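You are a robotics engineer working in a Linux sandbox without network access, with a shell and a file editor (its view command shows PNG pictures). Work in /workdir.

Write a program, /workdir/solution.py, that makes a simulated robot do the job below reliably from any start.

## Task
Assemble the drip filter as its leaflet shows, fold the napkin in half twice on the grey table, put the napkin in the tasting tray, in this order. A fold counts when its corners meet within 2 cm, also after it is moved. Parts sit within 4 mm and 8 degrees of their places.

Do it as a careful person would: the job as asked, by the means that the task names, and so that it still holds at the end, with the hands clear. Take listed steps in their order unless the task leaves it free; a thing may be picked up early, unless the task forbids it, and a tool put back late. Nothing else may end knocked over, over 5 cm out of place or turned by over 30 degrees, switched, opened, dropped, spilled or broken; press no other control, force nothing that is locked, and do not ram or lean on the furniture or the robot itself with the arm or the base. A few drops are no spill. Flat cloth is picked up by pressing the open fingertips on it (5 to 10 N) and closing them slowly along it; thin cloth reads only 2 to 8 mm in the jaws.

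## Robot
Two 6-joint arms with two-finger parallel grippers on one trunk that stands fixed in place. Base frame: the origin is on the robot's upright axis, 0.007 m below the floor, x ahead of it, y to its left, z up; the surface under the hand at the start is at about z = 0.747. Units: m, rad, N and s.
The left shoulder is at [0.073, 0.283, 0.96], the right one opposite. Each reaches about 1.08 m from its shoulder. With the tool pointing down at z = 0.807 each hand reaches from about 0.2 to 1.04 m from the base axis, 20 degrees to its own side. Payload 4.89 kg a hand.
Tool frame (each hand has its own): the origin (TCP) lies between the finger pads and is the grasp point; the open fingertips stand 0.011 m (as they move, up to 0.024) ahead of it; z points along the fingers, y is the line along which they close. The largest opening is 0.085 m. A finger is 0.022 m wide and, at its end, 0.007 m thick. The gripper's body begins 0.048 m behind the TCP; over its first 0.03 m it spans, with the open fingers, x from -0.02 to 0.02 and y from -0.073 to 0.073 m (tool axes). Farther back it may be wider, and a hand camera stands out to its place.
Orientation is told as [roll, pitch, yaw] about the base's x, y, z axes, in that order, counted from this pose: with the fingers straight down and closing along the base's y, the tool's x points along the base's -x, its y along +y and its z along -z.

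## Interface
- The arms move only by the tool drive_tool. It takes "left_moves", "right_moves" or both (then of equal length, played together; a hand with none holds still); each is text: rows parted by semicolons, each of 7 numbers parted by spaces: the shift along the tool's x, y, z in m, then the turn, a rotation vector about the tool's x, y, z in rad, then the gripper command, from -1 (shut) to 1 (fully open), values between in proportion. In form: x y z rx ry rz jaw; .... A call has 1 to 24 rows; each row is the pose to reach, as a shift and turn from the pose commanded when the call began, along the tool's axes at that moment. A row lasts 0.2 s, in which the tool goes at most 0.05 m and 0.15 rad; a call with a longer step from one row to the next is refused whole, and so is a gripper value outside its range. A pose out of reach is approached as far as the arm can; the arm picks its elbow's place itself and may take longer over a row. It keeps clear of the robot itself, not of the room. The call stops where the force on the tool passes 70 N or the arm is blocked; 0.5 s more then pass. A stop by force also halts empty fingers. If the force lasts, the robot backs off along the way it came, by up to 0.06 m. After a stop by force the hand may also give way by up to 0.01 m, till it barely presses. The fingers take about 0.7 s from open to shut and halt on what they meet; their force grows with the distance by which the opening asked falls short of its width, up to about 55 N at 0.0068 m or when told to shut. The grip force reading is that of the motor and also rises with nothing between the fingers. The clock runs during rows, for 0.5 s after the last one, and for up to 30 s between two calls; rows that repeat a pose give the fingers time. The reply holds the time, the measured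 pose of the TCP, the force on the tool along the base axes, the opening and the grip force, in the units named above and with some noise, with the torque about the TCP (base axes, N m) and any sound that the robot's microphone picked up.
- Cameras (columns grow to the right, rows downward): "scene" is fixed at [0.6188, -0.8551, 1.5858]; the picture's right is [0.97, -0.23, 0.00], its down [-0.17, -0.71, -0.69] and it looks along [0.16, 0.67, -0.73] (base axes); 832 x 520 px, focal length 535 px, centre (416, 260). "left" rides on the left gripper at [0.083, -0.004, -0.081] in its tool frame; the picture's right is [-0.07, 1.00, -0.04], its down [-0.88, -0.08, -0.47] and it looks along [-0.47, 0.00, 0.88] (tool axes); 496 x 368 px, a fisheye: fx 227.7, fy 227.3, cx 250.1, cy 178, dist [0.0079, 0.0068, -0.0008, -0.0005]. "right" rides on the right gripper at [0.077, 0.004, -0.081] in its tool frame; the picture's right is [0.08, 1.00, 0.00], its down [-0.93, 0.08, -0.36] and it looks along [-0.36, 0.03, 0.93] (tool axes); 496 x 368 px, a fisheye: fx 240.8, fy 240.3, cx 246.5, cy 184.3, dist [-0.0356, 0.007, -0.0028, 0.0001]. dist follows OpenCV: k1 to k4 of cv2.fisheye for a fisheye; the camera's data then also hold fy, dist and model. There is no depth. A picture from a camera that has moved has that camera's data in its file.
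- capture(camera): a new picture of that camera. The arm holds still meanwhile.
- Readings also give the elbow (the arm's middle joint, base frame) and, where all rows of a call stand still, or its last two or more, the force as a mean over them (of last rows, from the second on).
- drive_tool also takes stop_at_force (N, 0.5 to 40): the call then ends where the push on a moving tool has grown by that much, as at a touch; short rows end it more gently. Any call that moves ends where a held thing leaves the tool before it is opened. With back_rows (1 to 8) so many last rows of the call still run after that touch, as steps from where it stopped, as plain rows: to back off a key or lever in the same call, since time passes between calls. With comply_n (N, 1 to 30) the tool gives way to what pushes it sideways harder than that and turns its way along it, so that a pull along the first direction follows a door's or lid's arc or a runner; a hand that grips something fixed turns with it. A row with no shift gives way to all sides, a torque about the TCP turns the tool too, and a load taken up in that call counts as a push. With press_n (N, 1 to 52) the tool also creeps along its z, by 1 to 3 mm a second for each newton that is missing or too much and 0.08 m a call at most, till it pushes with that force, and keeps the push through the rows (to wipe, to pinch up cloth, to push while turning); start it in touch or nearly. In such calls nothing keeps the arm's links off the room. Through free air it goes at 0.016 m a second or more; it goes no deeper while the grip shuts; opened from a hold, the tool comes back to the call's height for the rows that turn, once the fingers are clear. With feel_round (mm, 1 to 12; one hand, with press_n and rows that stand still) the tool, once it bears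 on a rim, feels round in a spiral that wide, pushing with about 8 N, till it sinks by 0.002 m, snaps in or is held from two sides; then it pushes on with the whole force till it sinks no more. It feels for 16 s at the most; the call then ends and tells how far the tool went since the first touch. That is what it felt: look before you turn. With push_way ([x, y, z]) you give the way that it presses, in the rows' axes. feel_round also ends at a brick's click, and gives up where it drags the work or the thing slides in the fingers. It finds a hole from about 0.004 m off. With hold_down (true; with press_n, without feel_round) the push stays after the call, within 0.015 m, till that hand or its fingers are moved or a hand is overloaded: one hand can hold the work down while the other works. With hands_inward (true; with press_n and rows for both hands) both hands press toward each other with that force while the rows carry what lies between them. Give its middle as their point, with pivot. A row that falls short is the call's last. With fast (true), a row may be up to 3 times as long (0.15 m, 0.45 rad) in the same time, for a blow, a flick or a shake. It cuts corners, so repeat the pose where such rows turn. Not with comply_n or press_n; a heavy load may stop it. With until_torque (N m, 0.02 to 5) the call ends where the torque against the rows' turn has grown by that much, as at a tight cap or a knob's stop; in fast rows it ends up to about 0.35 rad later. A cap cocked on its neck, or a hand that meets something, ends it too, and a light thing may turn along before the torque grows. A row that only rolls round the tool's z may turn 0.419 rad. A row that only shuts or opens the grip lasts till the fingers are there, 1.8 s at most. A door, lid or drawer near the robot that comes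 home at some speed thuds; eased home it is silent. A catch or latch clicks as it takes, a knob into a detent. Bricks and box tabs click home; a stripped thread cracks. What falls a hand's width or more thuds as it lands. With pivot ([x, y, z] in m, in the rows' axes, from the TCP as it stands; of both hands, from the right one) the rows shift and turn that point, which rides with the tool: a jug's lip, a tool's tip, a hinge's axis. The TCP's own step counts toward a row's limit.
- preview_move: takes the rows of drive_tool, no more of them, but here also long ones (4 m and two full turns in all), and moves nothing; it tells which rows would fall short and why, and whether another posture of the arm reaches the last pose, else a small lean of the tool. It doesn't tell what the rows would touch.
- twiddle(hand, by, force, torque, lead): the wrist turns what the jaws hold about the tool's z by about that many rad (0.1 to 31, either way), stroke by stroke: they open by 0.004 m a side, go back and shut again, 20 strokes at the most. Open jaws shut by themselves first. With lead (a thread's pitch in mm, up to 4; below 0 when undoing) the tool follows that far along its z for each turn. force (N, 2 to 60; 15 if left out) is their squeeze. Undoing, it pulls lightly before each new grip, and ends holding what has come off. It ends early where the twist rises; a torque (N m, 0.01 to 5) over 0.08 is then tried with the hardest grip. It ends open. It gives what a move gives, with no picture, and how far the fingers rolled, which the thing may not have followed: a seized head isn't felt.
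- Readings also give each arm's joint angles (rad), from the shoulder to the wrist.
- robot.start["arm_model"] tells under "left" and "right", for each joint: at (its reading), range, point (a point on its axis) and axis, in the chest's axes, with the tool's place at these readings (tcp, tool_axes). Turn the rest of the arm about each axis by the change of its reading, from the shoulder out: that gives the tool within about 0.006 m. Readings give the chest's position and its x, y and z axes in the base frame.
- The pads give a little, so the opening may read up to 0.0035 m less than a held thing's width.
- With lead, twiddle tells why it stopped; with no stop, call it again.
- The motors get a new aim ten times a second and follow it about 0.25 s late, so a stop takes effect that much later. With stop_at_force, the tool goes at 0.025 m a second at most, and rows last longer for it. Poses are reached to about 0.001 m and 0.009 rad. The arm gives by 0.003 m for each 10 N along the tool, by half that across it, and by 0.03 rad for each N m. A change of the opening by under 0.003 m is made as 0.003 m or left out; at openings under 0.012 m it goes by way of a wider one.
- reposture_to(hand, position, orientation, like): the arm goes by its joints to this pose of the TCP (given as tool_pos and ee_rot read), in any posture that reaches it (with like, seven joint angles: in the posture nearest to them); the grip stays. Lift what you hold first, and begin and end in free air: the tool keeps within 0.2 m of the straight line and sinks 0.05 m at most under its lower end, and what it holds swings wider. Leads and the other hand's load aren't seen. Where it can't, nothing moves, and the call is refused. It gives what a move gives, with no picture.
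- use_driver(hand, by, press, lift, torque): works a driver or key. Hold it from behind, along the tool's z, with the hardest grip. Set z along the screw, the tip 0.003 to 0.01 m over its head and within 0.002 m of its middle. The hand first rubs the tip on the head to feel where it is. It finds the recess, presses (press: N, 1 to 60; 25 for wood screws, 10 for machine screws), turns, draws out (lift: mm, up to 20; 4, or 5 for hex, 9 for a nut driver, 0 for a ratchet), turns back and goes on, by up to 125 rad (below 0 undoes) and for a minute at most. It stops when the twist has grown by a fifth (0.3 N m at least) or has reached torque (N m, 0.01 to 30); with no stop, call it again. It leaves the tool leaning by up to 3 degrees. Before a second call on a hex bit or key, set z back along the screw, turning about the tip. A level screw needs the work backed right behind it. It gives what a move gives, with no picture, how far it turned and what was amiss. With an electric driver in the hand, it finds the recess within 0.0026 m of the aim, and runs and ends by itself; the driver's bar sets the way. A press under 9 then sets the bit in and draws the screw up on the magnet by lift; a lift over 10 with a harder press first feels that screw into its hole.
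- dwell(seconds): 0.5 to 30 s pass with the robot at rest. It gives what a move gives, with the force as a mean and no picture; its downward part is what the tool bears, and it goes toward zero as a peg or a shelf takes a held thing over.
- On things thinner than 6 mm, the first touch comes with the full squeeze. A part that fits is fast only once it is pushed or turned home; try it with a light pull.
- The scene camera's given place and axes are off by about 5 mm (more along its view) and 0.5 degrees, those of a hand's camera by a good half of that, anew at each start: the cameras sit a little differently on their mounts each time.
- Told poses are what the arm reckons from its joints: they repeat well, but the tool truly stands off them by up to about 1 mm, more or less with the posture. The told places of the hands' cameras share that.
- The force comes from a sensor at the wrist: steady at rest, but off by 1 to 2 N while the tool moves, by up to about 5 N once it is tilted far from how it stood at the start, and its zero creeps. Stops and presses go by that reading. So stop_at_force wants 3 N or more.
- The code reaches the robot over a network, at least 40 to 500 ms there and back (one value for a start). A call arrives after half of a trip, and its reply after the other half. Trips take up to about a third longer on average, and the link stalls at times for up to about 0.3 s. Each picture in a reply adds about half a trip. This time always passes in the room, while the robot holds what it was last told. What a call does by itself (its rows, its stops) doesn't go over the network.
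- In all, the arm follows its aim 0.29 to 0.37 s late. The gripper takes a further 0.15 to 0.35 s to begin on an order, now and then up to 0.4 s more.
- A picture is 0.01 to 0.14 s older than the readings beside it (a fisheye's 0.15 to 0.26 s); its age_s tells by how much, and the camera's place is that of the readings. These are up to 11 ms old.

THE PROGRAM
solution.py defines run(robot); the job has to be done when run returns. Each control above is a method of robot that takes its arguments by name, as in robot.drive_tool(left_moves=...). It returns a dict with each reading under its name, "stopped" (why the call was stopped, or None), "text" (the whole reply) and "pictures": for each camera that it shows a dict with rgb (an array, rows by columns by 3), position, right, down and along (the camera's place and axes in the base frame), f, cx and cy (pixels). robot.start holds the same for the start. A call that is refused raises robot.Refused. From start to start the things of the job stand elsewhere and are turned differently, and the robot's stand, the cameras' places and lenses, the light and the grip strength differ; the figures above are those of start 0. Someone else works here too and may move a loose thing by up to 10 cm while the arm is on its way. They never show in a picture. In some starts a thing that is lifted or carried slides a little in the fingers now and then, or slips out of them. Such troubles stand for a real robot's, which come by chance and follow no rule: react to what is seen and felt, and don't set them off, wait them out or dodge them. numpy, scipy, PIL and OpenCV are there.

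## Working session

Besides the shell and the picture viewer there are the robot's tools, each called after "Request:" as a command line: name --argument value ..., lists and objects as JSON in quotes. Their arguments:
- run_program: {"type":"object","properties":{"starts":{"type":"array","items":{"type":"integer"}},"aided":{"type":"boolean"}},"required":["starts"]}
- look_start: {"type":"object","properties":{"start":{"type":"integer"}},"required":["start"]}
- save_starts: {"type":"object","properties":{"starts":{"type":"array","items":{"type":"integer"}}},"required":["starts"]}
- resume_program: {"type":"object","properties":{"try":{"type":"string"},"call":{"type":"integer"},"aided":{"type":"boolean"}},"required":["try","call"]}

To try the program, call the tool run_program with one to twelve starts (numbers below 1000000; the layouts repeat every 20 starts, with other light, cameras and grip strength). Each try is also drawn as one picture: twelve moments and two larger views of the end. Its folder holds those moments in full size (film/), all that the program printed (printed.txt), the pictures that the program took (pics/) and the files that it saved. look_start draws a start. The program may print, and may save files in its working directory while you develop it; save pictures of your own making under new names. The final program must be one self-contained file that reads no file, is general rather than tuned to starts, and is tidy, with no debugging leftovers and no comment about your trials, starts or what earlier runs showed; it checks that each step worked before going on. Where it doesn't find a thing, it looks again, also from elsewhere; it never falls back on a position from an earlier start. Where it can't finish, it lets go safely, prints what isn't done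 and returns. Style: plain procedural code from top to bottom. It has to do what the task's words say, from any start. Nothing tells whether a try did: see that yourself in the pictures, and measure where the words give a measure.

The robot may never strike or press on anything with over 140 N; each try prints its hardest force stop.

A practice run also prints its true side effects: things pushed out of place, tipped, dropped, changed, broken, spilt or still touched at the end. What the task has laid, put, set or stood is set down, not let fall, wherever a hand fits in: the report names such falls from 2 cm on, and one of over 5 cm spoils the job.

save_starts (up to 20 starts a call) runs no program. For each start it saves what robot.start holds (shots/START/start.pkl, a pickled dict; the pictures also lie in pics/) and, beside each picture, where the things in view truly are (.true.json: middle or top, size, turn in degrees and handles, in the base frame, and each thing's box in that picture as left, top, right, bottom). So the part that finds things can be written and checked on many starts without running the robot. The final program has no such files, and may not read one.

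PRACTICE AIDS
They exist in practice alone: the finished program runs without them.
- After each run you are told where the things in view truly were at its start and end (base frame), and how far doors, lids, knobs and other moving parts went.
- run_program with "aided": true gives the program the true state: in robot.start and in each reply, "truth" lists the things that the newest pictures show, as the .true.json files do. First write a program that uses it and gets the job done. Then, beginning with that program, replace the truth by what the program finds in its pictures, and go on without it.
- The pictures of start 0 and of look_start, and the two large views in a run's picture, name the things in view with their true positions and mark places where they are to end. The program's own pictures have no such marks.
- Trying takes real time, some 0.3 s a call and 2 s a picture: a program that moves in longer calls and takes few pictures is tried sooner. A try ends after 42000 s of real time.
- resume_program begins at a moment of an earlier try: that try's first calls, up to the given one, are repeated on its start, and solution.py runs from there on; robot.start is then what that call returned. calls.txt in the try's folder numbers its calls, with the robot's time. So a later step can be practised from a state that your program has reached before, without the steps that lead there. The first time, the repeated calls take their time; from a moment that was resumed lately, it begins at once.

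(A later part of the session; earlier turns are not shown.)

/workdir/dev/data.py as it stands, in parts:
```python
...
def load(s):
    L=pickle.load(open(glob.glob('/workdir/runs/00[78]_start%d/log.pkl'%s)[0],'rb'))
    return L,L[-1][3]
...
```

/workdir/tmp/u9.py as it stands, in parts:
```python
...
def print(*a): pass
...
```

View /workdir/tmp/a.png

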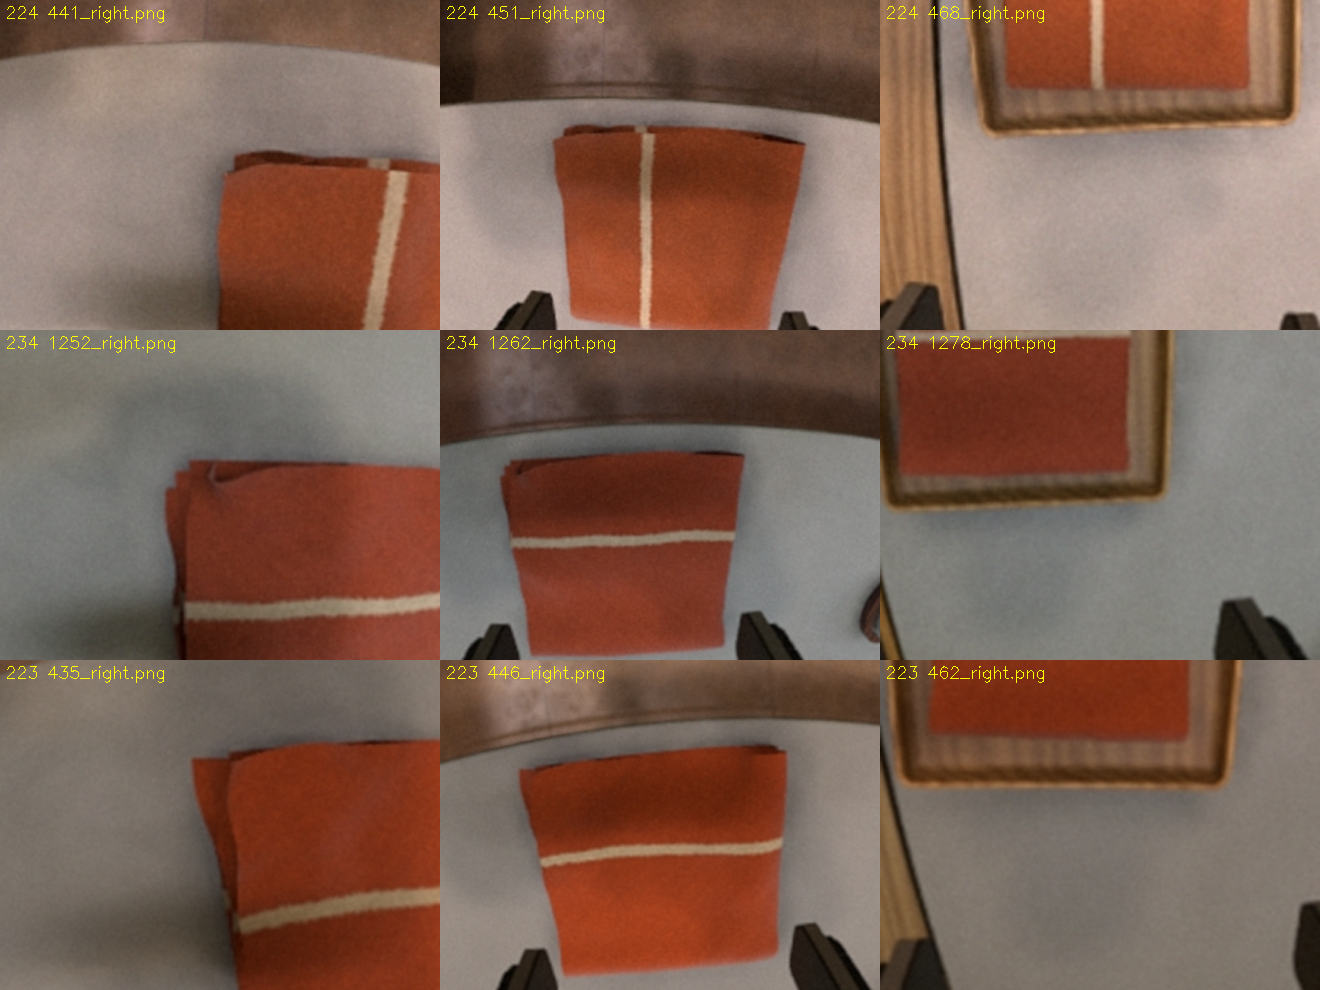

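```bash
cd /workdir && python3 - <<'EOF'
import glob,pickle,itertools,numpy as np
R=[]
for f in sorted(glob.glob('runs/04[2-8]*/marks.pkl')):
    M=pickle.load(open(f,'rb')); t=sorted(k for k in M if k.startswith('put_in_tray'))
    if not t or 'end' not in M: continue
    r=[]
    for k in (t[-1],'end'):
        c=np.array(M[k][2]['napkin']['own_corners'])*1000
        r+=[np.ptp(c[:,2]),max(np.linalg.norm(a-b) for a,b in itertools.combinations(c,2))]
    R.append(r)
R=np.array(R); print(len(R),'mean dz, spread before | after:',R.mean(0).round(1)); print(R[R[:,[1,3]].max(1)>15].round(0).tolist())
C={226:[[750,-416,750],[745,-418,751],[753,-420,758],[751,-416,749]],227:[[547,-626,749],[552,-621,749],[549,-623,748],[551,-623,753]],
228:[[665,-637,740],[662,-640,738],[664,-632,738],[667,-635,743]],229:[[593,-716,749],[598,-716,751],[588,-714,749],[593,-706,754]],
230:[[664,-574,755],[661,-573,755],[664,-574,758],[663,-572,753]],231:[[816,-532,749],[816,-534,747],[819,-536,747],[823,-530,757]],
232:[[759,-456,751],[758,-451,751],[755,-456,750],[760,-451,755]],233:[[765,-509,748],[775,-513,756],[769,-513,755],[765,-506,752]],
234:[[525,-737,753],[531,-757,749],[524,-750,749],[523,-745,754]],235:[[670,-742,750],[669,-737,748],[672,-736,747],[671,-737,746]],
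224:[[575,-708,771],[568,-703,763],[574,-711,762],[570,-708,749]]}
print({k:round(float(max(np.linalg.norm(np.subtract(a,b)) for a,b in itertools.combinations(c,2))),1) for k,c in C.items()})
from PIL import Image, ImageDraw
W=Image.new('RGB',(384*4,240*3))
for i,k in enumerate(range(224,236)):
    im=Image.open(sorted(glob.glob(f'runs/063_start{k}/film/11_*'))[0]).convert('RGB').resize((384,240)); ImageDraw.Draw(im).text((4,225),str(k),fill=(255,255,0)); W.paste(im,(384*(i%4),240*(i//4)))
W.save('tmp/a.png')
EOF
```

```text
46 mean dz, spread before | after: [ 7.7 12.2  7.7 12.5]
[[3.0, 12.0, 5.0, 15.0], [15.0, 15.0, 14.0, 15.0], [4.0, 16.0, 5.0, 18.0], [21.0, 23.0, 19.0, 21.0], [9.0, 22.0, 7.0, 19.0], [9.0, 16.0, 10.0, 16.0], [13.0, 22.0, 7.0, 19.0], [14.0, 18.0, 15.0, 20.0], [12.0, 33.0, 11.0, 34.0], [13.0, 16.0, 12.0, 13.0], [13.0, 16.0, 16.0, 18.0], [13.0, 15.0, 13.0, 15.0], [13.0, 18.0, 12.0, 18.0], [7.0, 17.0, 6.0, 18.0]]
{226: 10.8, 227: 7.1, 228: 8.7, 229: 11.6, 230: 5.5, 231: 12.8, 232: 8.7, 233: 13.4, 234: 21.3, 235: 7.0, 224: 22.6}
```

View /workdir/tmp/a.png

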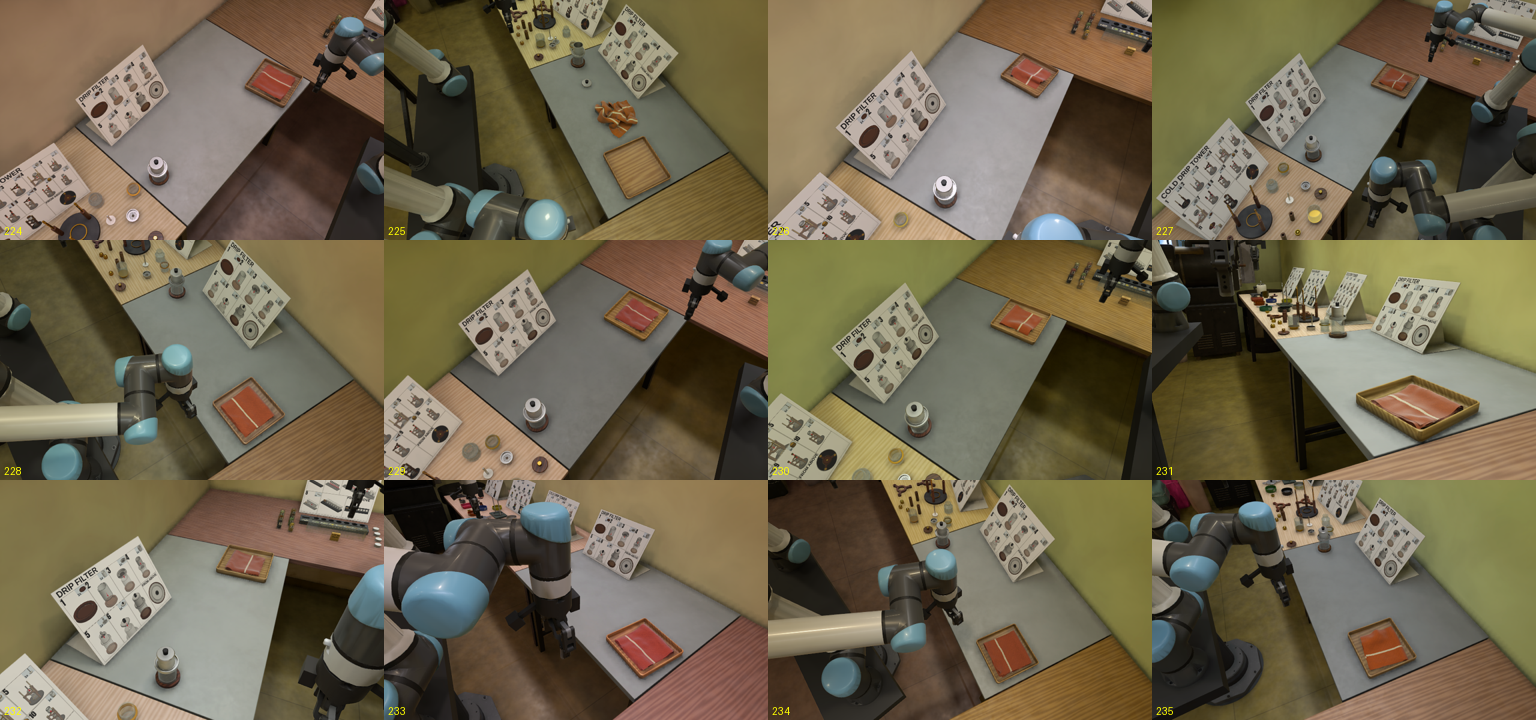

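```bash
cd /workdir && cmp solution.py dev/final_063.py && echo same && python3 -m py_compile solution.py && wc -l solution.py && grep -nE "open\(|pickle|\.load\(|imread|imwrite|truth" solution.py | head
```

```text
same
1663 solution.py
```

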